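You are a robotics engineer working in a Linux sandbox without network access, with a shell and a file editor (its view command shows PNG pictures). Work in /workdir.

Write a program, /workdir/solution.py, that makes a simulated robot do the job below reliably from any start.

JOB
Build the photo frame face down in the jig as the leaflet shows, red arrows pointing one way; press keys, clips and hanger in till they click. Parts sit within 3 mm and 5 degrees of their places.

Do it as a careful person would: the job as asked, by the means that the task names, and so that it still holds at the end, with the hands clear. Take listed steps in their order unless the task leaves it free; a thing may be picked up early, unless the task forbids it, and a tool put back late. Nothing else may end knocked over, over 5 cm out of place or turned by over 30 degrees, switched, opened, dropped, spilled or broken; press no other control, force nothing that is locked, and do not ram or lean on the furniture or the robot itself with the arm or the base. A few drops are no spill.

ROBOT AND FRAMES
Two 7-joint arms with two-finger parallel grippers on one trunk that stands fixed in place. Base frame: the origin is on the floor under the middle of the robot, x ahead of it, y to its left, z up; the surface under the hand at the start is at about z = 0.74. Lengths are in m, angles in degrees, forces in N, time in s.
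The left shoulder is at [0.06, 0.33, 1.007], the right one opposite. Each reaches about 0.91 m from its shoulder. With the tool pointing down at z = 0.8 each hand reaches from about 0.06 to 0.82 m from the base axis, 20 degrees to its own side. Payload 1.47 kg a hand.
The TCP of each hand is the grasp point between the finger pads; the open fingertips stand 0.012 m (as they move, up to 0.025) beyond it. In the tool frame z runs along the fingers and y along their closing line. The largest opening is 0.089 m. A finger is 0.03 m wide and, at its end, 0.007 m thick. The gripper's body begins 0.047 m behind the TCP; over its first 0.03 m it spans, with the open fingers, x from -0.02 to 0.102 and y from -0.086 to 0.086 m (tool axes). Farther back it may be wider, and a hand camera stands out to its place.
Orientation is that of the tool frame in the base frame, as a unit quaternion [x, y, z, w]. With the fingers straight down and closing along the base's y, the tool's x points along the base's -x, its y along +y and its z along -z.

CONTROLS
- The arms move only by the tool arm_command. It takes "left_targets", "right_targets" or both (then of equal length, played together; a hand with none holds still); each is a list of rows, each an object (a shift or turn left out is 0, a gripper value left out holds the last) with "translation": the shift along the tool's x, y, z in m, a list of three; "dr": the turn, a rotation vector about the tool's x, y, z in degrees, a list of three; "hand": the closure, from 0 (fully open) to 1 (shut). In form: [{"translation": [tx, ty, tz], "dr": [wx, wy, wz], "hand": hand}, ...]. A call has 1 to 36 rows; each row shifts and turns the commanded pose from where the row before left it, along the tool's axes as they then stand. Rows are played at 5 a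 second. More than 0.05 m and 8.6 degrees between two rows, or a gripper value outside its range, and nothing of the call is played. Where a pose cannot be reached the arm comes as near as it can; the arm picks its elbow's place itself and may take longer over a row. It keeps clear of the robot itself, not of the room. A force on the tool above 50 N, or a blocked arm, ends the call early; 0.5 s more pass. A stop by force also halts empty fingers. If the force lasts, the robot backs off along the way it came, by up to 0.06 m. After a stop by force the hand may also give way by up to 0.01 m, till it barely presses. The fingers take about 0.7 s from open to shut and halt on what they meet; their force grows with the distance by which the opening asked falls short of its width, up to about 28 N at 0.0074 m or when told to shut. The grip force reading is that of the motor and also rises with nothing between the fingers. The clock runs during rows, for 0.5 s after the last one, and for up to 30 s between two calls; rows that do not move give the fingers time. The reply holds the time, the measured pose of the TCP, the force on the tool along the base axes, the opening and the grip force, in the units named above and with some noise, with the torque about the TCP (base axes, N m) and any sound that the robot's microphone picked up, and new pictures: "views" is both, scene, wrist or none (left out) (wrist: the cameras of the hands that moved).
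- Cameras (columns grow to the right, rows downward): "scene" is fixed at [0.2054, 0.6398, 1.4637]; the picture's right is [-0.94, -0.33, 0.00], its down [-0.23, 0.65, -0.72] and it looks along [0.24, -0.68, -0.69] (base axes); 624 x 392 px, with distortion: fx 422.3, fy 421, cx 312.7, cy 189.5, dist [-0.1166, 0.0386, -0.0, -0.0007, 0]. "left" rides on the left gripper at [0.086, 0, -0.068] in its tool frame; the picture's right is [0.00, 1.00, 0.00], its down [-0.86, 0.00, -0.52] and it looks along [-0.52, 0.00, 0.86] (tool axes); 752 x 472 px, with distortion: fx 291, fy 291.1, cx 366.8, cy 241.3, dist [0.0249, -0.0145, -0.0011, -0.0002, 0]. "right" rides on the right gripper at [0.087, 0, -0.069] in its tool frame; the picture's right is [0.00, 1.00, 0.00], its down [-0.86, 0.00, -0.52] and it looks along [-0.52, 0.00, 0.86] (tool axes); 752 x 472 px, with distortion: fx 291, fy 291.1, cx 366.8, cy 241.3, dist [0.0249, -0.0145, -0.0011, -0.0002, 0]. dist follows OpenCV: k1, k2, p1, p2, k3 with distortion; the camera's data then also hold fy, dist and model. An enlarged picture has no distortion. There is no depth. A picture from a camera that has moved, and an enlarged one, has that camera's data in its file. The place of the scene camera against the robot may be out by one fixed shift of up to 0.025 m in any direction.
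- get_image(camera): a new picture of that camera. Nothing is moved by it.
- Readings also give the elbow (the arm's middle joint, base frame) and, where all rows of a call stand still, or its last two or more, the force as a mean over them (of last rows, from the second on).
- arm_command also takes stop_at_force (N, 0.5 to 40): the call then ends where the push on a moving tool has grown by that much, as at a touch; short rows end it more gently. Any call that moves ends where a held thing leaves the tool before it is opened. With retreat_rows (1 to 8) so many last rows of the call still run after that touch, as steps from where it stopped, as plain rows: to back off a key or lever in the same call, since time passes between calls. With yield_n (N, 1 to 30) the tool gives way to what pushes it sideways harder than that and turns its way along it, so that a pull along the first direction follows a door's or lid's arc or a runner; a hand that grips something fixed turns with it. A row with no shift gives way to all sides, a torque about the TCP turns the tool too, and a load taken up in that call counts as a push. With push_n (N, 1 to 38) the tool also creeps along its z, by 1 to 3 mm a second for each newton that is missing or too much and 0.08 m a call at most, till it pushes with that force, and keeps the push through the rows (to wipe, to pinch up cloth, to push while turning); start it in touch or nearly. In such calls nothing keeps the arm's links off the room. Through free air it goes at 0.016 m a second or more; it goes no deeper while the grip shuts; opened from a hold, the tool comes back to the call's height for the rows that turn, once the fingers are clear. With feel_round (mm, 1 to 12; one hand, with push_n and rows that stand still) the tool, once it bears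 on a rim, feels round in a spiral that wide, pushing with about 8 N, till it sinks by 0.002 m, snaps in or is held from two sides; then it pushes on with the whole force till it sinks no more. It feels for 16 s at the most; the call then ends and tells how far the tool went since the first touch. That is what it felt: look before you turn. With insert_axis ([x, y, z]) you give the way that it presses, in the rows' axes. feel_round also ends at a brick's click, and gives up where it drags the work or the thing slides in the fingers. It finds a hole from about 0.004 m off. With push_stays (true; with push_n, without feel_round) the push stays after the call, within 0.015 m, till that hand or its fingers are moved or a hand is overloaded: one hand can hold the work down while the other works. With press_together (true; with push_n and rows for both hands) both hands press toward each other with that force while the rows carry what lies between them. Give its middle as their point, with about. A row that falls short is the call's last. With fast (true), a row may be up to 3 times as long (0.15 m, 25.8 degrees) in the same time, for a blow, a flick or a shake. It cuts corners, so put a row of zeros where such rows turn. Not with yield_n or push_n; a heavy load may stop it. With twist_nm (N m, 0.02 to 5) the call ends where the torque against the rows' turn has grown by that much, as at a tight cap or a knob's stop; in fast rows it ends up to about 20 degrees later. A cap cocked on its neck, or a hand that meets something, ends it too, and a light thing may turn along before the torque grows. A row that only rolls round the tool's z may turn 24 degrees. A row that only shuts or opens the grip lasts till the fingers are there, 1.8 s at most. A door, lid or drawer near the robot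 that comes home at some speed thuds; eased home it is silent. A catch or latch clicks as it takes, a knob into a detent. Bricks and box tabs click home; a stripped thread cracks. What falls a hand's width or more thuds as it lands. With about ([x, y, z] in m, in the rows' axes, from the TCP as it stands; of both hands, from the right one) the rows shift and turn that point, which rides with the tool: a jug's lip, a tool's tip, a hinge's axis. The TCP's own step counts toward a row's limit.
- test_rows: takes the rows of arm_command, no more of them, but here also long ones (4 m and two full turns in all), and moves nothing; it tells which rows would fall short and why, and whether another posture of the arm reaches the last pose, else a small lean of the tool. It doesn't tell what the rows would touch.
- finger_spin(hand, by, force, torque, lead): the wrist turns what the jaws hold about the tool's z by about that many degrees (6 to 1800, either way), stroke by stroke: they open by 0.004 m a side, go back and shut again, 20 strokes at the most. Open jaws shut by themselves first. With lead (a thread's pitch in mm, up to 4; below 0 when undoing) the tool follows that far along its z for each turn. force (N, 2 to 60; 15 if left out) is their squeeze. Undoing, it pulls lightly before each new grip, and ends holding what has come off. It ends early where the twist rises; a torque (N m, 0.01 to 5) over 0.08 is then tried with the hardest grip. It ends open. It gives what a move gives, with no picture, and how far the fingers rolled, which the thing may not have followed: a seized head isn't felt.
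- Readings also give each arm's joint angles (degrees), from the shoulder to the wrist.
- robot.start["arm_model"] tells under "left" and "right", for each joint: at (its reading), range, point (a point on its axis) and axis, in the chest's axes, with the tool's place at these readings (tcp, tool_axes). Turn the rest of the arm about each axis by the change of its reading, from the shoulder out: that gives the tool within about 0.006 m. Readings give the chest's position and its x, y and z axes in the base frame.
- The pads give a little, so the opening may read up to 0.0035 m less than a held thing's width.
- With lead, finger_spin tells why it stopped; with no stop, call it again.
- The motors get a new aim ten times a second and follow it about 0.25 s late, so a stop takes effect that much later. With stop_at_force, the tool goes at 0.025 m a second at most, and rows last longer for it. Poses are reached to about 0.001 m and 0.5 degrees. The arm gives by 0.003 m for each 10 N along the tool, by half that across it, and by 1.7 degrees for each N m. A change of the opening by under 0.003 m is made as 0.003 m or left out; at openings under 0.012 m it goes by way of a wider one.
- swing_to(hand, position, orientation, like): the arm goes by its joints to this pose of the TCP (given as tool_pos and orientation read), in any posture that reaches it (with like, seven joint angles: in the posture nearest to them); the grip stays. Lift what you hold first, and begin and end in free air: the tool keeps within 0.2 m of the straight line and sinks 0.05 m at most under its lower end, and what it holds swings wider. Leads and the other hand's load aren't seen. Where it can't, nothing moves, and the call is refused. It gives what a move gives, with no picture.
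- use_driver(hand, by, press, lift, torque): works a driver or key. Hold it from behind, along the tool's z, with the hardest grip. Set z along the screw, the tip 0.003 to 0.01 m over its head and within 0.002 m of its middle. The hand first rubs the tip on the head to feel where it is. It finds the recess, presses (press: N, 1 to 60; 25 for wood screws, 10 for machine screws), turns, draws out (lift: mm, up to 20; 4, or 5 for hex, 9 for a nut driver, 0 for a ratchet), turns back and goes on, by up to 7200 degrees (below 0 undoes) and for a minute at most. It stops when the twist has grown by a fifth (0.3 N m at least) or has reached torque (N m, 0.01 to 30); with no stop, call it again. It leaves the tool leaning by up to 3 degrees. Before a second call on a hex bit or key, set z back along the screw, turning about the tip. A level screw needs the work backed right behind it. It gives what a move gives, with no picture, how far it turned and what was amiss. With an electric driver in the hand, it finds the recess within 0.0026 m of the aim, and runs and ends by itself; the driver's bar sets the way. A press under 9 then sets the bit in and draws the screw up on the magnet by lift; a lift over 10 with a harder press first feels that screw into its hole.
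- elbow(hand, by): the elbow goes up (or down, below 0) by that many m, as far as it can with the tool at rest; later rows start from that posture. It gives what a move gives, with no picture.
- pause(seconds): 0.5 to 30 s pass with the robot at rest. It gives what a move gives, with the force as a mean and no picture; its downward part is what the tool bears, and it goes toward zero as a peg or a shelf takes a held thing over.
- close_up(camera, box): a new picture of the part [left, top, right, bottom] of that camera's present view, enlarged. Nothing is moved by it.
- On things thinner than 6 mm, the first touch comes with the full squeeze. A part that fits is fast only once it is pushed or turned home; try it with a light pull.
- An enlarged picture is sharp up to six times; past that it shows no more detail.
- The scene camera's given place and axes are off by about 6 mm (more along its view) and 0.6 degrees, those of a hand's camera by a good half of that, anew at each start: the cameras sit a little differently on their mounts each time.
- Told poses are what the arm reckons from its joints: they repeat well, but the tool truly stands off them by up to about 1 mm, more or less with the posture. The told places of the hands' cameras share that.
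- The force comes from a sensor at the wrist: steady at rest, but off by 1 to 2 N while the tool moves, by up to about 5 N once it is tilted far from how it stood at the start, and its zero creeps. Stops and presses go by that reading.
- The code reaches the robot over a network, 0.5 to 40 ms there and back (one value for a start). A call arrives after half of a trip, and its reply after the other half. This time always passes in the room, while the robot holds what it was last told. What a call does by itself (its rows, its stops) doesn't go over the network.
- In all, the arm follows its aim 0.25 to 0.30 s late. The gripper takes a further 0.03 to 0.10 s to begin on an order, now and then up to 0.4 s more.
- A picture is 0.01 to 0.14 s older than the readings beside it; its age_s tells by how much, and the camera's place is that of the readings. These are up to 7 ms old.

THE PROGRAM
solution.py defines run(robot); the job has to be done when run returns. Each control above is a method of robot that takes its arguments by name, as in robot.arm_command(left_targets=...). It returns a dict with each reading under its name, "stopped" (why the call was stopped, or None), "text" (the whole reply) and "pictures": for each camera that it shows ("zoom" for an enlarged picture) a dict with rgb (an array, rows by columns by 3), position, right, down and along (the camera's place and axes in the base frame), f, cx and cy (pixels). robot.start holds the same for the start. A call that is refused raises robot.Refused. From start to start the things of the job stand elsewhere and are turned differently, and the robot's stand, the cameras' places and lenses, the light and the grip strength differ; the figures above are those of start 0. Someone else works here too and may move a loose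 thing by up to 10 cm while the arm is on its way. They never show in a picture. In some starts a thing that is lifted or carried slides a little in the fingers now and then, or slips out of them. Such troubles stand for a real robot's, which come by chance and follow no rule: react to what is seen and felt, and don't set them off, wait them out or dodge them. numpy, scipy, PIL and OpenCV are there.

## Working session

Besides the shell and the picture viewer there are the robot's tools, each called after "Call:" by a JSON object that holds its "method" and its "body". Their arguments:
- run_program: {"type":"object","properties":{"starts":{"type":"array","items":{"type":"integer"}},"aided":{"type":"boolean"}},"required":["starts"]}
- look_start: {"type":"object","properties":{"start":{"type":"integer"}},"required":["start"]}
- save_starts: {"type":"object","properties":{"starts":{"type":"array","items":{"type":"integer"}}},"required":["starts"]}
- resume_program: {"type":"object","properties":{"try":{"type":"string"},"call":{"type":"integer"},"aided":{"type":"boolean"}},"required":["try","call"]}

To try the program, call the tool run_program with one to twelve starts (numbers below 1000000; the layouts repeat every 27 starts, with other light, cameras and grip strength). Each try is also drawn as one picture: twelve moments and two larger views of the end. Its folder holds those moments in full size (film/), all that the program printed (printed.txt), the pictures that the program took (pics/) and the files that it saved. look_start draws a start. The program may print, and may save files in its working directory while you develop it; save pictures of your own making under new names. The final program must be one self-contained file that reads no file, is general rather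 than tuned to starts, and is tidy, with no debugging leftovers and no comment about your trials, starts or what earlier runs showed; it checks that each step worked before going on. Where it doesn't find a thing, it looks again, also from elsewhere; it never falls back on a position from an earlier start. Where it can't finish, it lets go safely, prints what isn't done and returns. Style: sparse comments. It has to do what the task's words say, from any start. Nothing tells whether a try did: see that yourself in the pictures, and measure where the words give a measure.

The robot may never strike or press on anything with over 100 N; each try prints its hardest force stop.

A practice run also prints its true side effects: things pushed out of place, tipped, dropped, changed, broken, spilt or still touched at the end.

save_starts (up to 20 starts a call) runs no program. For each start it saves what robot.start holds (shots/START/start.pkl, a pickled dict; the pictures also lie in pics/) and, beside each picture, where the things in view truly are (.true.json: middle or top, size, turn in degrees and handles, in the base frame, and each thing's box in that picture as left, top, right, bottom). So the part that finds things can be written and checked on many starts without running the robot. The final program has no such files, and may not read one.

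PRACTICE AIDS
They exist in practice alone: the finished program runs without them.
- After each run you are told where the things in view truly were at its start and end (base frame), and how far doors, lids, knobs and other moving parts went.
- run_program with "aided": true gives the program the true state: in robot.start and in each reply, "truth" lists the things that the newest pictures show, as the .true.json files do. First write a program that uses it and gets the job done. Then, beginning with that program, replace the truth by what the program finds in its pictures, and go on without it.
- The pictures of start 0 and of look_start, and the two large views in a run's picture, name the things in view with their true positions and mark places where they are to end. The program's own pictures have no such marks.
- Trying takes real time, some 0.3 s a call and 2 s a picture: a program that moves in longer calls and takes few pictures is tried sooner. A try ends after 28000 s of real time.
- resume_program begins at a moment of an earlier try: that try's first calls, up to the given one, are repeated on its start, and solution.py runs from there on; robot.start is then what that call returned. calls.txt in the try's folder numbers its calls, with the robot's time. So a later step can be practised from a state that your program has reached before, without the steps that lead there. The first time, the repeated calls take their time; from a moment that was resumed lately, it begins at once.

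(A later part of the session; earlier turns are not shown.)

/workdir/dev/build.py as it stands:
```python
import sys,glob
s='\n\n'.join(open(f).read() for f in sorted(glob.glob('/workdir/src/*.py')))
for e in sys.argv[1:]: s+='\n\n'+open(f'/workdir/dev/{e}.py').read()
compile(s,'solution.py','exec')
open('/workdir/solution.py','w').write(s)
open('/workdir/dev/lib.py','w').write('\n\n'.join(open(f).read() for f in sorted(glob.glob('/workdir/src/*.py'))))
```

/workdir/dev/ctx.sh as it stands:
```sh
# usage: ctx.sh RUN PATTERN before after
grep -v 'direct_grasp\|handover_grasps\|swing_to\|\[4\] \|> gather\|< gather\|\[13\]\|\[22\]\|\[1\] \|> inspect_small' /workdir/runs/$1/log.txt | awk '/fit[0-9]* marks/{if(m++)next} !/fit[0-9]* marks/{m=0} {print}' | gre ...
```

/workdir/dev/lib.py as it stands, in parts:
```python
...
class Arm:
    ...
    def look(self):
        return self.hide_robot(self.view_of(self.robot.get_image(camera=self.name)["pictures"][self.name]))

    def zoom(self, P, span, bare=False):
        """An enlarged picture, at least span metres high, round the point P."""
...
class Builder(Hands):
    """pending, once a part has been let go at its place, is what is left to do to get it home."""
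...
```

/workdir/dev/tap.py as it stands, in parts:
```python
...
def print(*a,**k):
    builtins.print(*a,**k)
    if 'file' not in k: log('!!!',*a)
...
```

Call:
{"method": "run_program", "body": {"starts": [192,194,198,201,202,203,204,205,207,208,210,212]}}

```text
start 192: the program ran to its end; ended at 1784 s after 1052 calls; force stops 0; side effects: none; picture: runs/032_start192/film.png
truly, at the start (base frame, m): short frame rail middle [0.605, 0.205, 0.759], turned 0.0 degrees; long frame rail middle [0.605, 0.133, 0.759], turned 0.0 degrees; short frame rail middle [0.605, 0.277, 0.759], turned 0.0 degrees; long frame rail middle [0.638, 0.391, 0.759], turned 179.0 degrees; small glass pane middle [0.68, -0.247, 0.775], turned 0.0 degrees; mounted photo middle [0.55, -0.247, 0.775], turned 0.0 degrees; photo back middle [0.62, -0.402, 0.776], turned -90.0 degrees; bow tie key middle [0.495, 0.257, 0.755], turned 106.0 degrees; back clip middle [0.383, -0.41, 0.745], turned 68.0 degrees; bow tie key middle [0.4, 0.111, 0.746], turned -116.0 degrees; back clip middle [0.471, -0.475, 0.741], turned -105.0 degrees; bow tie key middle [0.686, 0.332, 0.755], turned -81.0 degrees; back clip middle [0.718, -0.415, 0.754], turned 30.0 degrees; bow tie key middle [0.744, 0.135, 0.755], turned -61.0 degrees; back clip middle [0.515, -0.377, 0.754], turned -42.0 degrees; toothed brass hanger middle [0.402, -0.143, 0.75], turned -166.0 degrees
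truly, at the end (base frame, m): short frame rail middle [0.684, -0.031, 0.768], turned -90.0 degrees; long frame rail middle [0.595, -0.096, 0.768], turned -180.0 degrees; short frame rail middle [0.506, -0.032, 0.768], turned 90.0 degrees; long frame rail middle [0.595, 0.032, 0.768], turned 0.0 degrees; small glass pane middle [0.595, -0.031, 0.771], turned 90.0 degrees; mounted photo middle [0.594, -0.032, 0.773], turned -90.0 degrees; photo back middle [0.595, -0.032, 0.776], turned -90.0 degrees; bow tie key middle [0.503, 0.035, 0.772], turned -90.0 degrees; back clip middle [0.674, -0.031, 0.78], turned -90.0 degrees; bow tie key middle [0.503, -0.099, 0.772], turned 179.0 degrees; back clip middle [0.516, -0.032, 0.78], turned 90.0 degrees; bow tie key middle [0.687, 0.036, 0.772], turned 179.0 degrees; back clip middle [0.595, 0.022, 0.78], turned 1.0 degrees; back clip middle [0.595, -0.086, 0.78], turned -180.0 degrees; toothed brass hanger middle [0.645, -0.032, 0.779], turned -89.0 degrees; peg holder middle [0.433, 0.548, 0.744], turned -90.0 degrees
Looking again: the fingers did not close on the key.
The frame is built.
calls 1052 pics 153 t 1784 cpu 65 real 2276

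start 194: the program ran to its end; ended at 2011 s after 1185 calls; force stops 0; side effects: none; picture: runs/032_start194/film.png
truly, at the start (base frame, m): short frame rail middle [0.605, 0.305, 0.759], turned 0.0 degrees; long frame rail middle [0.605, 0.233, 0.759], turned 0.0 degrees; short frame rail middle [0.605, 0.377, 0.759], turned 0.0 degrees; long frame rail middle [0.605, 0.449, 0.759], turned 0.0 degrees; small glass pane middle [0.68, -0.147, 0.775], turned 0.0 degrees; mounted photo middle [0.55, -0.147, 0.775], turned 0.0 degrees; photo back middle [0.62, -0.302, 0.776], turned -90.0 degrees; bow tie key middle [0.613, 0.494, 0.755], turned -109.0 degrees; back clip middle [0.498, -0.308, 0.754], turned 177.0 degrees; bow tie key middle [0.491, 0.317, 0.755], turned 150.0 degrees; back clip middle [0.489, -0.246, 0.754], turned 149.0 degrees; bow tie key middle [0.406, 0.166, 0.745], turned 106.0 degrees; back clip middle [0.734, -0.272, 0.754], turned 31.0 degrees; bow tie key middle [0.429, 0.12, 0.755], turned -59.0 degrees; back clip middle [0.4, -0.019, 0.745], turned -8.0 degrees; toothed brass hanger middle [0.595, -0.371, 0.749], turned 46.0 degrees
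truly, at the end (base frame, m): short frame rail middle [0.505, 0.069, 0.768], turned 90.0 degrees; long frame rail middle [0.595, 0.005, 0.768], turned -180.0 degrees; short frame rail middle [0.684, 0.069, 0.768], turned -90.0 degrees; long frame rail middle [0.594, 0.133, 0.768], turned 0.0 degrees; small glass pane middle [0.594, 0.069, 0.771], turned 90.0 degrees; mounted photo middle [0.594, 0.068, 0.773], turned -90.0 degrees; photo back middle [0.595, 0.068, 0.776], turned -90.0 degrees; bow tie key middle [0.503, 0.001, 0.772], turned 180.0 degrees; back clip middle [0.515, 0.069, 0.78], turned 90.0 degrees; bow tie key middle [0.686, 0.136, 0.772], turned -180.0 degrees; back clip middle [0.594, 0.123, 0.78], turned 0.0 degrees; bow tie key middle [0.502, 0.136, 0.772], turned 90.0 degrees; back clip middle [0.674, 0.069, 0.78], turned -90.0 degrees; bow tie key middle [0.687, 0.002, 0.772], turned -90.0 degrees; back clip middle [0.595, 0.015, 0.78], turned -180.0 degrees; toothed brass hanger middle [0.645, 0.068, 0.779], turned -90.0 degrees
Looking again: the short rail is not where it was.
Looking again: the key was the wrong way up.
The frame is built.
calls 1185 pics 166 t 2011 cpu 112 real 2699

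start 198: the program ran to its end; ended at 2297 s after 1284 calls; force stops 0; side effects: none; picture: runs/032_start198/film.png
truly, at the start (base frame, m): short frame rail middle [0.605, 0.155, 0.759], turned 0.0 degrees; long frame rail middle [0.605, 0.083, 0.759], turned 0.0 degrees; short frame rail middle [0.605, 0.227, 0.759], turned 0.0 degrees; long frame rail middle [0.651, 0.299, 0.759], turned 13.0 degrees; small glass pane middle [0.68, -0.297, 0.775], turned 0.0 degrees; mounted photo middle [0.55, -0.297, 0.775], turned 0.0 degrees; photo back middle [0.62, -0.452, 0.776], turned -90.0 degrees; bow tie key middle [0.455, 0.33, 0.755], turned 96.0 degrees; back clip middle [0.551, -0.21, 0.754], turned -120.0 degrees; bow tie key middle [0.401, 0.006, 0.745], turned 103.0 degrees; back clip middle [0.522, -0.495, 0.754], turned -82.0 degrees; bow tie key middle [0.403, 0.134, 0.746], turned 41.0 degrees; back clip middle [0.463, -0.522, 0.745], turned 84.0 degrees; bow tie key middle [0.402, 0.314, 0.746], turned 136.0 degrees; back clip middle [0.395, -0.442, 0.745], turned 116.0 degrees; toothed brass hanger middle [0.439, -0.527, 0.75], turned -76.0 degrees
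truly, at the end (base frame, m): short frame rail middle [0.685, -0.082, 0.768], turned -90.0 degrees; long frame rail middle [0.596, -0.146, 0.768], turned 180.0 degrees; short frame rail middle [0.507, -0.081, 0.768], turned 90.0 degrees; long frame rail middle [0.596, -0.017, 0.768], turned 0.0 degrees; small glass pane middle [0.595, -0.081, 0.771], turned 90.0 degrees; mounted photo middle [0.596, -0.082, 0.773], turned -90.0 degrees; photo back middle [0.596, -0.082, 0.776], turned -90.0 degrees; back clip middle [0.596, -0.136, 0.78], turned -180.0 degrees; bow tie key middle [0.688, -0.014, 0.772], turned 0.0 degrees; back clip middle [0.675, -0.082, 0.78], turned -90.0 degrees; bow tie key middle [0.504, -0.148, 0.772], turned 0.0 degrees; back clip middle [0.517, -0.081, 0.78], turned 89.0 degrees; bow tie key middle [0.504, -0.014, 0.772], turned 90.0 degrees; back clip middle [0.596, -0.027, 0.78], turned 0.0 degrees; toothed brass hanger middle [0.646, -0.082, 0.779], turned -89.0 degrees; keepsake plate middle [0.433, 0.538, 0.75], turned -90.0 degrees
Looking again: the key was the wrong way up.
Looking again: the fingers met something on their way.
The frame is built.
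calls 1281 pics 178 t 2297 cpu 162 real 3079

start 201: the program ran to its end; ended at 2707 s after 1425 calls; force stops 0; side effects: none; picture: runs/032_start201/film.png
truly, at the start (base frame, m): short frame rail middle [0.505, 0.205, 0.759], turned 0.0 degrees; long frame rail middle [0.505, 0.133, 0.759], turned 0.0 degrees; short frame rail middle [0.505, 0.277, 0.759], turned 0.0 degrees; long frame rail middle [0.531, 0.383, 0.759], turned -22.0 degrees; small glass pane middle [0.58, -0.247, 0.775], turned 0.0 degrees; mounted photo middle [0.45, -0.247, 0.775], turned 0.0 degrees; photo back middle [0.52, -0.402, 0.776], turned -90.0 degrees; bow tie key middle [0.306, 0.144, 0.746], turned -43.0 degrees; back clip middle [0.398, -0.192, 0.754], turned -10.0 degrees; bow tie key middle [0.322, 0.043, 0.755], turned 44.0 degrees; back clip middle [0.308, -0.448, 0.745], turned -33.0 degrees; bow tie key middle [0.366, 0.304, 0.755], turned 63.0 degrees; back clip middle [0.41, -0.384, 0.754], turned 170.0 degrees; bow tie key middle [0.362, 0.175, 0.755], turned 122.0 degrees; back clip middle [0.321, -0.177, 0.754], turned -10.0 degrees; toothed brass hanger middle [0.652, -0.303, 0.749], turned 47.0 degrees
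truly, at the end (base frame, m): short frame rail middle [0.585, -0.032, 0.768], turned -90.0 degrees; long frame rail middle [0.496, -0.096, 0.768], turned -180.0 degrees; short frame rail middle [0.407, -0.032, 0.768], turned 90.0 degrees; long frame rail middle [0.496, 0.032, 0.768], turned 0.0 degrees; small glass pane middle [0.496, -0.033, 0.771], turned 90.0 degrees; mounted photo middle [0.495, -0.032, 0.773], turned -90.0 degrees; photo back middle [0.495, -0.032, 0.776], turned -90.0 degrees; bow tie key middle [0.404, 0.035, 0.772], turned -90.0 degrees; back clip middle [0.496, 0.022, 0.78], turned 0.0 degrees; bow tie key middle [0.588, -0.099, 0.772], turned 90.0 degrees; back clip middle [0.417, -0.032, 0.78], turned 90.0 degrees; bow tie key middle [0.404, -0.099, 0.772], turned 1.0 degrees; back clip middle [0.575, -0.032, 0.78], turned -89.0 degrees; bow tie key middle [0.588, 0.036, 0.772], turned 0.0 degrees; back clip middle [0.496, -0.086, 0.78], turned -180.0 degrees; toothed brass hanger middle [0.545, -0.032, 0.779], turned 90.0 degrees
Looking again: the short rail slipped out.
The frame is built.
calls 1425 pics 250 t 2707 cpu 430 real 3609

start 202: the program ran to its end; ended at 2047 s after 1163 calls; force stops 0; side effects: none; picture: runs/032_start202/film.png
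truly, at the start (base frame, m): short frame rail middle [0.655, 0.255, 0.759], turned 0.0 degrees; long frame rail middle [0.655, 0.183, 0.759], turned 0.0 degrees; short frame rail middle [0.655, 0.327, 0.759], turned 0.0 degrees; long frame rail middle [0.655, 0.399, 0.759], turned 0.0 degrees; small glass pane middle [0.73, -0.197, 0.775], turned 0.0 degrees; mounted photo middle [0.6, -0.197, 0.775], turned 0.0 degrees; photo back middle [0.67, -0.352, 0.776], turned -90.0 degrees; bow tie key middle [0.495, 0.174, 0.755], turned -165.0 degrees; back clip middle [0.443, -0.108, 0.745], turned 151.0 degrees; bow tie key middle [0.457, 0.367, 0.746], turned 147.0 degrees; back clip middle [0.58, -0.351, 0.754], turned 122.0 degrees; bow tie key middle [0.467, 0.447, 0.755], turned -71.0 degrees; back clip middle [0.576, -0.3, 0.754], turned -83.0 degrees; bow tie key middle [0.595, 0.445, 0.755], turned 17.0 degrees; back clip middle [0.441, -0.305, 0.748], turned -123.0 degrees; toothed brass hanger middle [0.56, -0.403, 0.754], turned -22.0 degrees
truly, at the end (base frame, m): short frame rail middle [0.734, 0.017, 0.768], turned -90.0 degrees; long frame rail middle [0.645, -0.047, 0.768], turned 180.0 degrees; short frame rail middle [0.556, 0.018, 0.768], turned 90.0 degrees; long frame rail middle [0.645, 0.082, 0.768], turned 0.0 degrees; small glass pane middle [0.645, 0.018, 0.771], turned 90.0 degrees; mounted photo middle [0.646, 0.018, 0.773], turned -90.0 degrees; photo back middle [0.644, 0.017, 0.776], turned -90.0 degrees; bow tie key middle [0.737, -0.05, 0.772], turned 90.0 degrees; back clip middle [0.645, 0.072, 0.78], turned -1.0 degrees; bow tie key middle [0.553, 0.085, 0.772], turned 88.0 degrees; back clip middle [0.566, 0.018, 0.78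], turned 90.0 degrees; bow tie key middle [0.553, -0.049, 0.772], turned 179.0 degrees; back clip middle [0.724, 0.017, 0.78], turned -90.0 degrees; bow tie key middle [0.737, 0.084, 0.772], turned 0.0 degrees; back clip middle [0.645, -0.037, 0.78], turned 180.0 degrees; toothed brass hanger middle [0.694, 0.017, 0.779], turned -90.0 degrees
Looking again: the clip slipped out.
Looking again: the fingers met something on their way.
The frame is built.
calls 1160 pics 174 t 2047 cpu 136 real 2681

start 203: the program ran to its end; ended at 3801 s after 2031 calls; force stops 0; side effects: photo key is still touched; picture: runs/032_start203/film.png
truly, at the start (base frame, m): short frame rail middle [0.555, 0.205, 0.759], turned 0.0 degrees; long frame rail middle [0.494, 0.102, 0.759], turned 176.0 degrees; short frame rail middle [0.555, 0.277, 0.759], turned 0.0 degrees; long frame rail middle [0.555, 0.349, 0.759], turned 0.0 degrees; small glass pane middle [0.63, -0.247, 0.775], turned 0.0 degrees; mounted photo middle [0.5, -0.247, 0.775], turned 0.0 degrees; photo back middle [0.57, -0.402, 0.776], turned -90.0 degrees; bow tie key middle [0.414, 0.19, 0.755], turned 28.0 degrees; back clip middle [0.559, -0.154, 0.754], turned 107.0 degrees; bow tie key middle [0.66, 0.253, 0.755], turned 96.0 degrees; back clip middle [0.439, -0.35, 0.754], turned 153.0 degrees; bow tie key middle [0.506, 0.421, 0.746], turned -9.0 degrees; back clip middle [0.362, -0.488, 0.745], turned -122.0 degrees; bow tie key middle [0.387, 0.412, 0.745], turned -14.0 degrees; back clip middle [0.438, -0.414, 0.754], turned 86.0 degrees; toothed brass hanger middle [0.357, -0.16, 0.75], turned -168.0 degrees
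truly, at the end (base frame, m): short frame rail middle [0.636, -0.033, 0.768], turned -90.0 degrees; long frame rail middle [0.547, -0.097, 0.768], turned -180.0 degrees; short frame rail middle [0.458, -0.033, 0.768], turned 90.0 degrees; long frame rail middle [0.547, 0.031, 0.768], turned 0.0 degrees; small glass pane middle [0.631, -0.247, 0.775], turned 0.0 degrees; mounted photo middle [0.501, -0.247, 0.775], turned 0.0 degrees; photo back middle [0.571, -0.402, 0.776], turned -90.0 degrees; back clip middle [0.559, -0.155, 0.754], turned 107.0 degrees; bow tie key middle [0.639, -0.1, 0.773], turned 90.0 degrees; back clip middle [0.44, -0.35, 0.754], turned 153.0 degrees; bow tie key middle [0.455, -0.099, 0.784], turned -91.0 degrees; back clip middle [0.362, -0.488, 0.745], turned -122.0 degrees; bow tie key middle [0.455, -0.1, 0.772], turned 90.0 degrees; back clip middle [0.439, -0.414, 0.754], turned 86.0 degrees; toothed brass hanger middle [0.357, -0.161, 0.75], turned -170.0 degrees; photo frame job board middle [0.53, -0.032, 0.757], turned -90.0 degrees
Looking again: the fingers did not close on the key.
Looking again: the key does not go in.
Looking again: the key does not go in.
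Looking again: the fingers did not close on the key.
Looking again: the key does not go in.
Looking again: the key does not go in.
y(subdivide([self.aim, pose(self.aim[:3, :3], self.T[:3, 3])], 0.005, 8), bearing=True)
    ~~~~~~~~~^^^^^^^^^^^^^^^^^^^^^^^^^^^^^^^^^^^^^^^^^^^^^^^^^^^^^^^^^^^^^^^^^^^^^^^^^^^^^^^^^^^^^^
  File "solution.py", line 724, in play
    reply = self.robot.arm_command(**{self.name + "_targets": rows}, **options)
  File "solution.py", line 2556, in g
    if Tap.t>CAP[0]: raise RuntimeError('practice time cap')
                     ^^^^^^^^^^^^^^^^^^^^^^^^^^^^^^^^^^^^^^^
RuntimeError: practice time cap

calls 2031 pics 319 t 3801 cpu 283 real 5430

start 204: the program ran to its end; ended at 1715 s after 823 calls; force stops 0; side effects: none; picture: runs/032_start204/film.png
truly, at the start (base frame, m): short frame rail middle [0.455, 0.205, 0.759], turned 0.0 degrees; long frame rail middle [0.436, 0.141, 0.759], turned 9.0 degrees; short frame rail middle [0.455, 0.277, 0.759], turned 0.0 degrees; long frame rail middle [0.374, 0.381, 0.759], turned -7.0 degrees; small glass pane middle [0.53, -0.247, 0.775], turned 0.0 degrees; mounted photo middle [0.4, -0.247, 0.775], turned 0.0 degrees; photo back middle [0.47, -0.402, 0.776], turned -90.0 degrees; bow tie key middle [0.343, 0.262, 0.755], turned 85.0 degrees; back clip middle [0.258, -0.059, 0.745], turned -140.0 degrees; bow tie key middle [0.254, 0.169, 0.745], turned 167.0 degrees; back clip middle [0.484, -0.338, 0.754], turned 174.0 degrees; bow tie key middle [0.249, 0.103, 0.748], turned -102.0 degrees; back clip middle [0.464, -0.237, 0.754], turned 46.0 degrees; bow tie key middle [0.287, -0.006, 0.755], turned 175.0 degrees; back clip middle [0.425, -0.157, 0.754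], turned -63.0 degrees; toothed brass hanger middle [0.339, -0.343, 0.754], turned 93.0 degrees
truly, at the end (base frame, m): short frame rail middle [0.534, -0.031, 0.768], turned -90.0 degrees; long frame rail middle [0.445, 0.032, 0.768], turned 0.0 degrees; short frame rail middle [0.357, -0.033, 0.768], turned 90.0 degrees; long frame rail middle [0.445, -0.096, 0.768], turned -180.0 degrees; small glass pane middle [0.53, -0.247, 0.775], turned 0.0 degrees; mounted photo middle [0.4, -0.247, 0.775], turned 0.0 degrees; photo back middle [0.47, -0.402, 0.776], turned -90.0 degrees; bow tie key middle [0.536, 0.036, 0.773], turned 180.0 degrees; back clip middle [0.258, -0.059, 0.745], turned -140.0 degrees; bow tie key middle [0.254, 0.169, 0.745], turned 167.0 degrees; back clip middle [0.484, -0.338, 0.754], turned 174.0 degrees; bow tie key middle [0.395, 0.108, 0.757], turned -89.0 degrees; back clip middle [0.464, -0.237, 0.754], turned 46.0 degrees; bow tie key middle [0.538, -0.099, 0.773], turned -89.0 degrees; back clip middle [0.425, -0.157, 0.754], turned -63.0 degrees; toothed brass hanger middle [0.339, -0.343, 0.754], turned 93.0 degrees
Looking again: the fingers met something on their way.
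Stopped: too many attempts failed.
Not done: key 1, key 2, key 3, key 4, glass, photo, back, clip 1, clip 2, clip 3, clip 4, hanger.
calls 823 pics 140 t 1715 cpu 263 real 1929

start 205: the program ran to its end; ended at 1871 s after 1071 calls; force stops 0; side effects: none; picture: runs/032_start205/film.png
truly, at the start (base frame, m): short frame rail middle [0.605, 0.205, 0.759], turned 0.0 degrees; long frame rail middle [0.605, 0.133, 0.759], turned 0.0 degrees; short frame rail middle [0.605, 0.277, 0.759], turned 0.0 degrees; long frame rail middle [0.657, 0.407, 0.759], turned -142.0 degrees; small glass pane middle [0.68, -0.247, 0.775], turned 0.0 degrees; mounted photo middle [0.55, -0.247, 0.775], turned 0.0 degrees; photo back middle [0.62, -0.402, 0.776], turned -90.0 degrees; bow tie key middle [0.496, 0.383, 0.755], turned 102.0 degrees; back clip middle [0.42, -0.203, 0.754], turned -2.0 degrees; bow tie key middle [0.452, 0.349, 0.755], turned -176.0 degrees; back clip middle [0.42, -0.345, 0.754], turned 5.0 degrees; bow tie key middle [0.452, 0.103, 0.755], turned -134.0 degrees; back clip middle [0.781, -0.323, 0.745], turned 89.0 degrees; bow tie key middle [0.534, 0.091, 0.755], turned -2.0 degrees; back clip middle [0.762, -0.188, 0.745], turned -97.0 degrees; toothed brass hanger middle [0.465, -0.152, 0.753], turned -29.0 degrees
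truly, at the end (base frame, m): short frame rail middle [0.685, -0.032, 0.768], turned -90.0 degrees; long frame rail middle [0.596, -0.096, 0.768], turned 180.0 degrees; short frame rail middle [0.507, -0.031, 0.768], turned 90.0 degrees; long frame rail middle [0.596, 0.032, 0.768], turned 0.0 degrees; small glass pane middle [0.596, -0.031, 0.771], turned 90.0 degrees; mounted photo middle [0.596, -0.033, 0.773], turned -90.0 degrees; photo back middle [0.597, -0.032, 0.776], turned -90.0 degrees; bow tie key middle [0.504, 0.036, 0.772], turned 88.0 degrees; back clip middle [0.596, 0.022, 0.78], turned 0.0 degrees; back clip middle [0.517, -0.031, 0.78], turned 89.0 degrees; bow tie key middle [0.688, 0.035, 0.772], turned -179.0 degrees; back clip middle [0.675, -0.032, 0.78], turned -90.0 degrees; bow tie key middle [0.688, -0.099, 0.772], turned 89.0 degrees; back clip middle [0.596, -0.086, 0.78], turned -180.0 degrees; toothed brass hanger middle [0.647, -0.032, 0.779], turned 90.0 degrees; keepsake button middle [0.433, 0.488, 0.75], turned -90.0 degrees
The frame is built.
calls 1069 pics 152 t 1871 cpu 89 real 2465

start 207: the program ran to its end; ended at 2097 s after 1233 calls; force stops 0; side effects: none; picture: runs/032_start207/film.png
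truly, at the start (base frame, m): short frame rail middle [0.505, 0.205, 0.759], turned 0.0 degrees; long frame rail middle [0.505, 0.133, 0.759], turned 0.0 degrees; short frame rail middle [0.505, 0.277, 0.759], turned 0.0 degrees; long frame rail middle [0.479, 0.398, 0.759], turned 166.0 degrees; small glass pane middle [0.58, -0.247, 0.775], turned 0.0 degrees; mounted photo middle [0.45, -0.247, 0.775], turned 0.0 degrees; photo back middle [0.52, -0.402, 0.776], turned -90.0 degrees; bow tie key middle [0.386, 0.272, 0.755], turned -59.0 degrees; back clip middle [0.33, -0.148, 0.754], turned -27.0 degrees; bow tie key middle [0.325, 0.018, 0.755], turned -179.0 degrees; back clip middle [0.383, -0.157, 0.754], turned -168.0 degrees; bow tie key middle [0.36, 0.137, 0.755], turned 149.0 degrees; back clip middle [0.509, -0.336, 0.754], turned 178.0 degrees; bow tie key middle [0.304, 0.18, 0.745], turned 105.0 degrees; back clip middle [0.318, -0.239, 0.754], turned 2.0 degrees; toothed brass hanger middle [0.435, -0.459, 0.754], turned -176.0 degrees
truly, at the end (base frame, m): short frame rail middle [0.585, -0.032, 0.768], turned -90.0 degrees; long frame rail middle [0.495, 0.032, 0.768], turned 0.0 degrees; short frame rail middle [0.407, -0.033, 0.768], turned 90.0 degrees; long frame rail middle [0.496, -0.096, 0.768], turned -180.0 degrees; small glass pane middle [0.496, -0.033, 0.771], turned 90.0 degrees; mounted photo middle [0.495, -0.032, 0.773], turned -90.0 degrees; photo back middle [0.495, -0.032, 0.776], turned -90.0 degrees; bow tie key middle [0.404, -0.1, 0.772], turned 0.0 degrees; back clip middle [0.496, -0.086, 0.78], turned -180.0 degrees; bow tie key middle [0.588, -0.099, 0.772], turned -90.0 degrees; back clip middle [0.495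, 0.022, 0.78], turned 0.0 degrees; bow tie key middle [0.587, 0.035, 0.772], turned -179.0 degrees; back clip middle [0.575, -0.032, 0.78], turned -90.0 degrees; bow tie key middle [0.403, 0.034, 0.772], turned 90.0 degrees; back clip middle [0.417, -0.033, 0.78], turned 90.0 degrees; toothed brass hanger middle [0.545, -0.032, 0.779], turned -90.0 degrees
Looking again: the long rail is not where it was.
Looking again: the key was the wrong way up.
The frame is built.
calls 1233 pics 170 t 2097 cpu 96 real 2813

start 208: the program ran to its end; ended at 2500 s after 1371 calls; force stops 1, the hardest at 51 N; side effects: none; picture: runs/032_start208/film.png
truly, at the start (base frame, m): short frame rail middle [0.655, 0.255, 0.759], turned 0.0 degrees; long frame rail middle [0.655, 0.183, 0.759], turned 0.0 degrees; short frame rail middle [0.655, 0.327, 0.759], turned 0.0 degrees; long frame rail middle [0.655, 0.399, 0.759], turned 0.0 degrees; small glass pane middle [0.73, -0.197, 0.775], turned 0.0 degrees; mounted photo middle [0.6, -0.197, 0.775], turned 0.0 degrees; photo back middle [0.67, -0.352, 0.776], turned -90.0 degrees; bow tie key middle [0.478, 0.071, 0.755], turned 38.0 degrees; back clip middle [0.785, -0.105, 0.754], turned -67.0 degrees; bow tie key middle [0.694, 0.444, 0.755], turned 56.0 degrees; back clip middle [0.514, -0.323, 0.754], turned -123.0 degrees; bow tie key middle [0.451, 0.429, 0.745], turned -70.0 degrees; back clip middle [0.581, -0.372, 0.754], turned -20.0 degrees; bow tie key middle [0.539, 0.46, 0.746], turned -168.0 degrees; back clip middle [0.678, -0.293, 0.754], turned -111.0 degrees; toothed brass hanger middle [0.495, -0.4, 0.753], turned 119.0 degrees
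truly, at the end (base frame, m): short frame rail middle [0.734, 0.018, 0.768], turned -90.0 degrees; long frame rail middle [0.645, -0.046, 0.768], turned 180.0 degrees; short frame rail middle [0.557, 0.019, 0.768], turned 90.0 degrees; long frame rail middle [0.646, 0.082, 0.768], turned 0.0 degrees; small glass pane middle [0.645, 0.019, 0.771], turned 90.0 degrees; mounted photo middle [0.646, 0.018, 0.773], turned -90.0 degrees; photo back middle [0.646, 0.018, 0.776], turned -90.0 degrees; bow tie key middle [0.737, -0.049, 0.772], turned 89.0 degrees; back clip middle [0.646, 0.072, 0.78], turned 0.0 degrees; bow tie key middle [0.738, 0.085, 0.772], turned 0.0 degrees; back clip middle [0.724, 0.018, 0.78], turned -90.0 degrees; back clip middle [0.567, 0.019, 0.78], turned 90.0 degrees; bow tie key middle [0.554, 0.086, 0.772], turned 91.0 degrees; back clip middle [0.645, -0.036, 0.78], turned -180.0 degrees; toothed brass hanger middle [0.696, 0.018, 0.779], turned 90.0 degrees; keepsake button middle [0.483, 0.538, 0.75], turned -90.0 degrees
Looking again: the key was the wrong way up.
Looking again: the clip slipped out.
Looking again: the fingers did not close on the clip.
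The frame is built.
calls 1366 pics 195 t 2500 cpu 156 real 3382

start 210: the program ran to its end; ended at 1779 s after 1058 calls; force stops 0; side effects: none; picture: runs/032_start210/film.png
truly, at the start (base frame, m): short frame rail middle [0.505, 0.205, 0.759], turned 0.0 degrees; long frame rail middle [0.505, 0.133, 0.759], turned 0.0 degrees; short frame rail middle [0.505, 0.277, 0.759], turned 0.0 degrees; long frame rail middle [0.477, 0.414, 0.752], turned -180.0 degrees; small glass pane middle [0.58, -0.247, 0.775], turned 0.0 degrees; mounted photo middle [0.45, -0.247, 0.775], turned 0.0 degrees; photo back middle [0.52, -0.402, 0.776], turned -90.0 degrees; bow tie key middle [0.322, 0.011, 0.755], turned 101.0 degrees; back clip middle [0.421, -0.336, 0.754], turned 32.0 degrees; bow tie key middle [0.305, 0.274, 0.746], turned 20.0 degrees; back clip middle [0.353, -0.173, 0.76], turned -8.0 degrees; bow tie key middle [0.349, 0.183, 0.755], turned -98.0 degrees; back clip middle [0.66, -0.315, 0.745], turned 118.0 degrees; bow tie key middle [0.63, 0.234, 0.755], turned 55.0 degrees; back clip middle [0.416, -0.452, 0.754], turned 34.0 degrees; toothed brass hanger middle [0.566, -0.151, 0.754], turned 5.0 degrees
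truly, at the end (base frame, m): short frame rail middle [0.585, -0.033, 0.768], turned -90.0 degrees; long frame rail middle [0.496, -0.097, 0.768], turned 180.0 degrees; short frame rail middle [0.407, -0.033, 0.768], turned 90.0 degrees; long frame rail middle [0.496, 0.031, 0.768], turned 0.0 degrees; small glass pane middle [0.497, -0.034, 0.771], turned 90.0 degrees; mounted photo middle [0.496, -0.032, 0.773], turned -90.0 degrees; photo back middle [0.497, -0.033, 0.776], turned -90.0 degrees; bow tie key middle [0.588, -0.1, 0.772], turned -91.0 degrees; back clip middle [0.497, 0.021, 0.78], turned 0.0 degrees; bow tie key middle [0.404, 0.034, 0.772], turned 89.0 degrees; back clip middle [0.496, -0.087, 0.78], turned -180.0 degrees; bow tie key middle [0.404, -0.1, 0.772], turned 1.0 degrees; back clip middle [0.575, -0.033, 0.78], turned -90.0 degrees; bow tie key middle [0.588, 0.034, 0.772], turned 0.0 degrees; back clip middle [0.417, -0.032, 0.78], turned 90.0 degrees; toothed brass hanger middle [0.547, -0.033, 0.779], turned -90.0 degrees
The frame is built.
calls 1058 pics 150 t 1778 cpu 88 real 2343

start 212: the program ran to its end; ended at 2676 s after 1494 calls; force stops 0; side effects: none; picture: runs/032_start212/film.png
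truly, at the start (base frame, m): short frame rail middle [0.455, 0.155, 0.759], turned 0.0 degrees; long frame rail middle [0.245, 0.013, 0.75], turned 90.0 degrees; short frame rail middle [0.501, 0.226, 0.759], turned 16.0 degrees; long frame rail middle [0.455, 0.299, 0.759], turned 0.0 degrees; small glass pane middle [0.53, -0.297, 0.775], turned 0.0 degrees; mounted photo middle [0.4, -0.297, 0.775], turned 0.0 degrees; photo back middle [0.47, -0.452, 0.776], turned -90.0 degrees; bow tie key middle [0.255, 0.288, 0.746], turned -69.0 degrees; back clip middle [0.618, -0.354, 0.745], turned -157.0 degrees; bow tie key middle [0.394, 0.07, 0.755], turned -149.0 degrees; back clip middle [0.322, -0.374, 0.761], turned 101.0 degrees; bow tie key middle [0.583, 0.102, 0.755], turned 16.0 degrees; back clip middle [0.469, -0.267, 0.754], turned -151.0 degrees; bow tie key middle [0.456, 0.092, 0.755], turned -91.0 degrees; back clip middle [0.553, -0.39, 0.754], turned -101.0 degrees; toothed brass hanger middle [0.374, -0.399, 0.754], turned -54.0 degrees
truly, at the end (base frame, m): short frame rail middle [0.556, -0.029, 0.768], turned -90.0 degrees; long frame rail middle [0.467, -0.092, 0.768], turned 180.0 degrees; short frame rail middle [0.378, -0.028, 0.768], turned 90.0 degrees; long frame rail middle [0.467, 0.036, 0.768], turned 0.0 degrees; small glass pane middle [0.468, -0.027, 0.771], turned 90.0 degrees; mounted photo middle [0.468, -0.027, 0.773], turned -90.0 degrees; photo back middle [0.468, -0.028, 0.776], turned -90.0 degrees; bow tie key middle [0.375, 0.039, 0.772], turned -90.0 degrees; back clip middle [0.546, -0.029, 0.78], turned -90.0 degrees; bow tie key middle [0.375, -0.095, 0.772], turned 179.0 degrees; back clip middle [0.467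, 0.026, 0.78], turned -1.0 degrees; bow tie key middle [0.559, -0.096, 0.772], turned 91.0 degrees; back clip middle [0.467, -0.082, 0.78], turned 180.0 degrees; bow tie key middle [0.559, 0.038, 0.772], turned 179.0 degrees; back clip middle [0.388, -0.028, 0.78], turned 90.0 degrees; toothed brass hanger middle [0.518, -0.029, 0.779], turned 90.0 degrees
Looking again: the clip slipped out.
Looking again: the fingers met something on their way.
Looking again: the work in the jig does not look as it should.
Looking again: the clip is not where it was.
Looking again: the clip is not where it was.
Looking again: the clip is not where it was.
Looking again: the clip is not where it was.
Looking again: the hanger is not where it was.
The frame is built.
calls 1494 pics 259 t 2676 cpu 193 real 3420
```

```bash
cd /workdir; grep -v 'fit\|wiggle\|swing\|shut\|# ' runs/032_start204/log.txt | awk '/> misplaced/{on=1} on' | grep -v '> direct\|> handover_g\|gather' | cut -c1-140 | head -40
```

```text
> misplaced #330 4
< misplaced [] 0.3s
< direct_grasp <G right w9.7 1.82 z[ 0.  0. -1.] in[ 5.    0.   24.99]> 0.3s
> pick #337 <key [-158.   27.    7.] up [-0.01 -0.01  1.  ] > <G right w9.7 1.82 z[ 0.  0. -1.] in[ 5.    0.   24.99]>
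> put_small #357 right T[ 92. -67.  24.]
 pecks key right 1 [-0.1 -0.3  5.3]
< put_small True 0.3s
heights right [0.92] lean 0
< direct_grasp <G left w9.7 1.76 z[ 0.  0. -1.] in[ 5.    0.   24.99]> 0.3s
> pick #384 <key [-102.  293.    6.] up [ 0. -0.  1.] > <G left w9.7 1.76 z[ 0.  0. -1.] in[ 5.    0.   24.99]>
> put_small #400 left T[92. 67. 24.]
 pecks key left 1 [ 0.5 -0.3  4.8]
< put_small True 0.4s
heights left [1.11] lean 0
< handover_grasps None 13.1s
> pick #434 <key [-196.  136.    0.] up [-1.  0. -0.] > <G right w9.7 1.64 z[1. 0. 0.] in[ 6.    0.   25.93]>
> set_down #452 right
> inspect_small #458 [-45. 140.   8.] dark
< inspect_small <key [-48. 142.   9.] up [-1. -0.  0.] > 1.8s
< handover_grasps None 11.5s
> pick #469 <key [-48. 142.   9.] up [-1. -0.  0.] > <G left w9.7 1.67 z[ 1.  0. -0.] in[ 6.    0.   16.93]>
> set_down #486 left
> inspect_small #492 [-45. 140.   8.] dark
< inspect_small <key [-46. 141.   9.] up [-1. -0.  0.] > 2.1s
< handover_grasps None 14.4s
> pick #502 <key [-46. 141.   9.] up [-1. -0.  0.] > <G left w9.7 1.66 z[ 1.  0. -0.] in[ 6.    0.   16.93]>
> set_down #519 left
> inspect_small #525 [-45. 140.   8.] dark
< inspect_small <key [-45. 140.   9.] up [-1.  0. -0.] > 2.1s
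< handover_grasps None 14.3s
> pick #535 <key [-45. 140.   9.] up [-1.  0. -0.] > <G right w9.7 1.60 z[1. 0. 0.] in[ 6.    0.   16.93]>
> set_down #551 right
> inspect_small #557 [-45. 140.   8.] dark
< inspect_small <key [-44. 142.   9.] up [-1. -0.  0.] > 1.7s
< handover_grasps None 11.6s
> pick #568 <key [-44. 142.   9.] up [-1. -0.  0.] > <G right w9.7 1.84 z[ 1.  0. -0.] in[ 6.    0.   16.32]>
> set_down #587 right
> inspect_small #593 [-45. 140.   8.] dark
< inspect_small <key [-46. 142.   9.] up [-1. -0.  0.] > 1.6s
< handover_grasps None 11.3s
```

```bash
cd /workdir && grep -v 'fit\|wiggle\|swing\|# ' runs/032_start203/log.txt | awk '/> misplaced/{on=1} on' | grep -v 'direct\|> handover_g\|gather\|> inspect\|< put' | cut -c1-150 | head -36
```

```text
> misplaced #296 4
< misplaced [] 0.4s
> pick #303 <key [115. 286.   7.] up [0. 0. 1.] > <G left w15.8 1.20 z[ 0.   -0.17 -0.98] in[-10.     0.    26.19]>
 shut 0.016 [ 0.1 -0.2  0.1]
> put_small #320 left T[ 92. -67.  24.]
 pecks key left 1 [ 0.3 -0.4  6.6]
heights right [1.01] lean 0
> pick #353 <key [-130.  222.    8.] up [0. 0. 1.] > <G left w9.7 1.83 z[ 0.  0. -1.] in[ 5.    0.   24.99]>
 shut 0.0099 [-0.1 -0.2 -0.1]
> put_small #371 left T[92. 67. 24.]
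 pecks key left 1 [ 0.3 -0.4  5.7]
heights left [1.1] lean 0
< handover_grasps [<G left w15.8 0.74 z[0. 1. 0.] in[18.    0.   21.36]> <G right w15.8 1.48 z[ 0.  0. -1.] in[ 6.    0.   26.34]> T[506. -36. 846.]] 
> pick #407 <key [-158.  445.   -4.] up [ 0.01 -1.   -0.  ] > <G left w15.8 0.74 z[0. 1. 0.] in[18.    0.   21.36]>
 shut 0.016 [-0.5  0.2 -0.4]
> hand_over #423 <G left w15.8 0.74 z[0. 1. 0.] in[18.    0.   21.36]> <G right w15.8 1.48 z[ 0.  0. -1.] in[ 6.    0.   26.34]> T[506. -36. 846.]
 shut 0.016 [-0.6  1.7  1.1]
> put_small #444 right T[-92. -67.  24.]
 pecks key right 2 [ 0.7 -0.2 11. ] [-0.6  0.1 11.1]
heights right [0.09] lean 0
> draw_key #486 T[-92. -67.  24.]
 shut 0.0301 [0.5 0.6 0. ]
 shut 0.0 [0.4 0.4 0.2]
!!! Looking again: the fingers did not close on the key.
 < inspect_small <clip [-106. -382.    5.] up [-0.96 -0.07 -0.28] > 2.2s
 < inspect_small <clip [-105. -318.    5.] up [-0.95 -0.08 -0.29] > 2.2s
 < inspect_small <clip [-183. -456.   -4.] up [ 0.96 -0.08 -0.28] > 2.1s
 < inspect_small None 16.4s
 < inspect_small None 16.8s
 < inspect_small None 16.6s
 < inspect_small None 16.8s
 < inspect_small None 17.2s
 < inspect_small None 18.3s
> pick #726 <key [-38. 452.  -1.] up [ 0.01 -0.01  1.  ] > <G left w15.8 1.79 z[ 0.  0. -1.] in[ 6.    0.   25.14]>
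 shut 0.016 [-0.4  0.  -0.5]
> put_small #744 left T[-92. -67.  24.]
```

```bash
cd /workdir; awk '/> put_small #444/{on=1} /did not close/{exit} on' runs/032_start203/log.txt | grep -v 'fit.*marks.* 0\.[0-7]' | cut -c1-130 | sed 's/stopped in row/STOP/; s/(.* hand).*//' ; echo; awk '/> draw_key/{on=1} /> set_down/{on=0} on' runs/032_start207/log.txt | grep -v 'fit' | cut -c1-130 | sed 's/stopped in row/STOP/; s/(.* hand).*//'
```

```text
> put_small #444 right T[-92. -67.  24.]
 fit99 key [v83] 0.81 [-0.17  0.13  0.03] [ 0.56  0.66 -0.1 ] 
 # 456 r  [4] [ 449.9 -103.7  809.4] [0.3, 0.2, 0.5] 0.016 STOP 8 
 wiggle [0.8 0.3 0.1] [0.  0.3 0.4]
 # 459 r  [4] [ 450.9 -103.1  809.5] [-0.2, 0.3, 0.4] 0.016 STOP 4 
 # 465 r  [4] [ 448.6 -103.4  809.5] [0.3, 0.3, 0.3] 0.016 STOP 7 
 wiggle [ 1.5 -0.6 -0.2] [-0.7  0.8  0.3]
 # 468 r  [4] [ 450.4 -104.2  803.3] [0.1, 0.2, 0.3] 0.016 STOP 13 
 pecks key right 2 [ 0.7 -0.2 11. ] [-0.6  0.1 11.1]
 # 469 r  [8] [ 450.4 -104.1  803.1] [-1.4, -1.4, 9.2] 0.016 
 # 470 r  [1] [ 450.4 -104.   803.2] [0.1, 0.3, 0.4] 0.016 
< put_small True 0.5s
# 477 r  [2] [486.3 -99.  802.4] [0.2, 0.2, 0.6] 0.0 STOP 17 
# 478 r  [3] [486.4 -98.9 802.3] [-0.8, -0.4, 3.2] 0.0 
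# 483 r  [2] [452.4 -98.2 802.5] [0.2, 0.3, 0.4] 0.0 STOP 16 
# 484 r  [3] [452.5 -98.7 802.4] [0.5, 1.2, 2.8] 0.0 
heights right [0.09] lean 0
> draw_key #486 T[-92. -67.  24.]
 fit103 marks [v84 v85] 0.89 [ 1.6  -1.15 -1.04] [-0.03 -0.01 -0.03] 
 fit105 marks [v84 v85] 0.89 [ 1.6   1.59 -1.05] [-0.03 -0.02 -0.03] 
 # 499 l  [3.5] [455.2 -12.9 799.6] [-0.4, 0.0, -0.2] 0.036 
 shut 0.0301 [0.5 0.6 0. ]
 # 509 l  [12] [454.5 -12.1 807.3] [-0.1, -0.1, -0.6] 0.0301 
 # 515 r  [3.5] [ 466.8 -112.9  803.2] [0.3, 0.4, 0.2] 0.016 
 shut 0.0 [0.4 0.4 0.2]
 # 519 l  [10] [455.  -10.7 799.9] [-1.5, 0.1, 8.1] 0.0301 

> draw_key #515 T[-92.  67.  24.]
 # 527 r  [3.5] [403.2 -54.5 798.6] [0.6, 1.0, -0.2] 0.0359 
 shut 0.03 [ 0.9  1.1 -0.1]
 # 532 l swing_to [] [452.3  11.6 879.9] [0.2, 0.2, 1.0] 0.0221 
 # 539 r  [12] [402.9 -53.4 806.1] [0.5, 1.2, -0.8] 0.03 
 # 542 l  [3.5] [417.1  46.7 803.9] [0.4, -0.1, 1.0] 0.016 
 shut 0.0101 [0.4 0.  1.2]
 # 545 r  [10] [403.1 -53.6 798.6] [-1.5, 3.5, 7.1] 0.03 
```

```bash
cd /workdir && sed -n 505,520p runs/032_start203/calls.txt | tr '\n' ';'; cat > dev/e16.py <<'E'
def _run(robot):
    b=Builder(robot);l,r=b.arms
    print(l.T[:3,3],r.T[:3,3],l.gap,r.gap)
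    ims=[r.zoom(np.array([.455,-.099,.78]),.07,True).rgb,r.look().rgb,l.look().rgb,robot.close_up(camera='scene',box=[290,170,394,235])['pictures']['zoom'].rgb]
    ims=[cv2.resize(i,(752,472)) for i in ims]
    cv2.imwrite('m.png',np.vstack([np.hstack(ims[:2]),np.hstack(ims[2:])])[...,::-1])
    for t in TRUE[max(TRUE)-2]:
        if 'key' in t['name'] or 'rail' in t['name']: print(t['name'],t['centre'],t['yaw'],t['tilt'])
E
python3 dev/build.py tap e16
```

```text
505 832.2 s close_up;506 833.7 s arm_command;507 834.7 s pause;508 834.8 s close_up;509 839.0 s arm_command;510 840.2 s arm_command;511 841.0 s arm_command;512 841.8 s arm_command;513 842.5 s arm_command;514 843.3 s arm_command;515 846.3 s arm_command;516 847.1 s arm_command;517 847.9 s arm_command;518 849.5 s arm_command;519 854.6 s arm_command;520 856.4 s arm_command;
```

Call:
{"method": "resume_program", "body": {"try": "032_start203", "call": 511, "aided": true}}

```text
start 203: the program ran to its end; ended at 841 s after 6 calls; force stops 0; side effects: photo rail is still touched; picture: runs/033_start203/film.png
truly, at the start (base frame, m): short frame rail middle [0.555, 0.205, 0.759], turned 0.0 degrees; long frame rail middle [0.494, 0.102, 0.759], turned 176.0 degrees; short frame rail middle [0.555, 0.277, 0.759], turned 0.0 degrees; long frame rail middle [0.555, 0.349, 0.759], turned 0.0 degrees; small glass pane middle [0.63, -0.247, 0.775], turned 0.0 degrees; mounted photo middle [0.5, -0.247, 0.775], turned 0.0 degrees; photo back middle [0.57, -0.402, 0.776], turned -90.0 degrees; bow tie key middle [0.414, 0.19, 0.755], turned 28.0 degrees; back clip middle [0.559, -0.154, 0.754], turned 107.0 degrees; bow tie key middle [0.66, 0.253, 0.755], turned 96.0 degrees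; back clip middle [0.439, -0.35, 0.754], turned 153.0 degrees; bow tie key middle [0.506, 0.421, 0.746], turned -9.0 degrees; back clip middle [0.362, -0.488, 0.745], turned -122.0 degrees; bow tie key middle [0.387, 0.412, 0.745], turned -14.0 degrees; back clip middle [0.438, -0.414, 0.754], turned 86.0 degrees; toothed brass hanger middle [0.357, -0.16, 0.75], turned -168.0 degrees
truly, at the end (base frame, m): short frame rail middle [0.635, -0.032, 0.768], turned -90.0 degrees; long frame rail middle [0.546, -0.096, 0.768], turned 180.0 degrees; short frame rail middle [0.457, -0.032, 0.774], turned 90.0 degrees; long frame rail middle [0.546, 0.032, 0.768], turned 0.0 degrees; small glass pane middle [0.63, -0.247, 0.775], turned 0.0 degrees; mounted photo middle [0.5, -0.247, 0.775], turned 0.0 degrees; photo back middle [0.57, -0.402, 0.776], turned -90.0 degrees; back clip middle [0.559, -0.154, 0.754], turned 107.0 degrees; bow tie key middle [0.638, -0.099, 0.773], turned 91.0 degrees; back clip middle [0.439, -0.35, 0.754], turned 153.0 degrees; bow tie key middle [0.506, 0.421, 0.746], turned -9.0 degrees; back clip middle [0.362, -0.488, 0.745], turned -122.0 degrees; bow tie key middle [0.454, -0.1, 0.776], turned 90.0 degrees; back clip middle [0.438, -0.414, 0.754], turned 86.0 degrees; toothed brass hanger middle [0.357, -0.16, 0.75], turned -168.0 degrees; photo frame job board middle [0.53, -0.032, 0.757], turned -90.0 degrees
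[ 0.45 -0.01  0.81] [ 0.47 -0.11  0.83] 0.0301 0.016
"solution.py", line 2642, in run
    try: _run(Tap(robot))
         ~~~~^^^^^^^^^^^^
  File "solution.py", line 2650, in _run
    ims=[r.zoom(np.array([.455,-.099,.78]),.07,True).rgb,r.look().rgb,l.look().rgb,robot.close_up(camera='scene',box=[290,170,394,235])['pictures']['zoom'].rgb]
                                                                                   ^^^^^^^^^^^^^^^^^^^^^^^^^^^^^^^^^^^^^^^^^^^^^^^^^^^^^^^^^^^^^^^^^^^^^^^^^^^^
AttributeError: 'dict' object has no attribute 'rgb'

calls 6 pics 6 t 0 cpu 1 real 926
```

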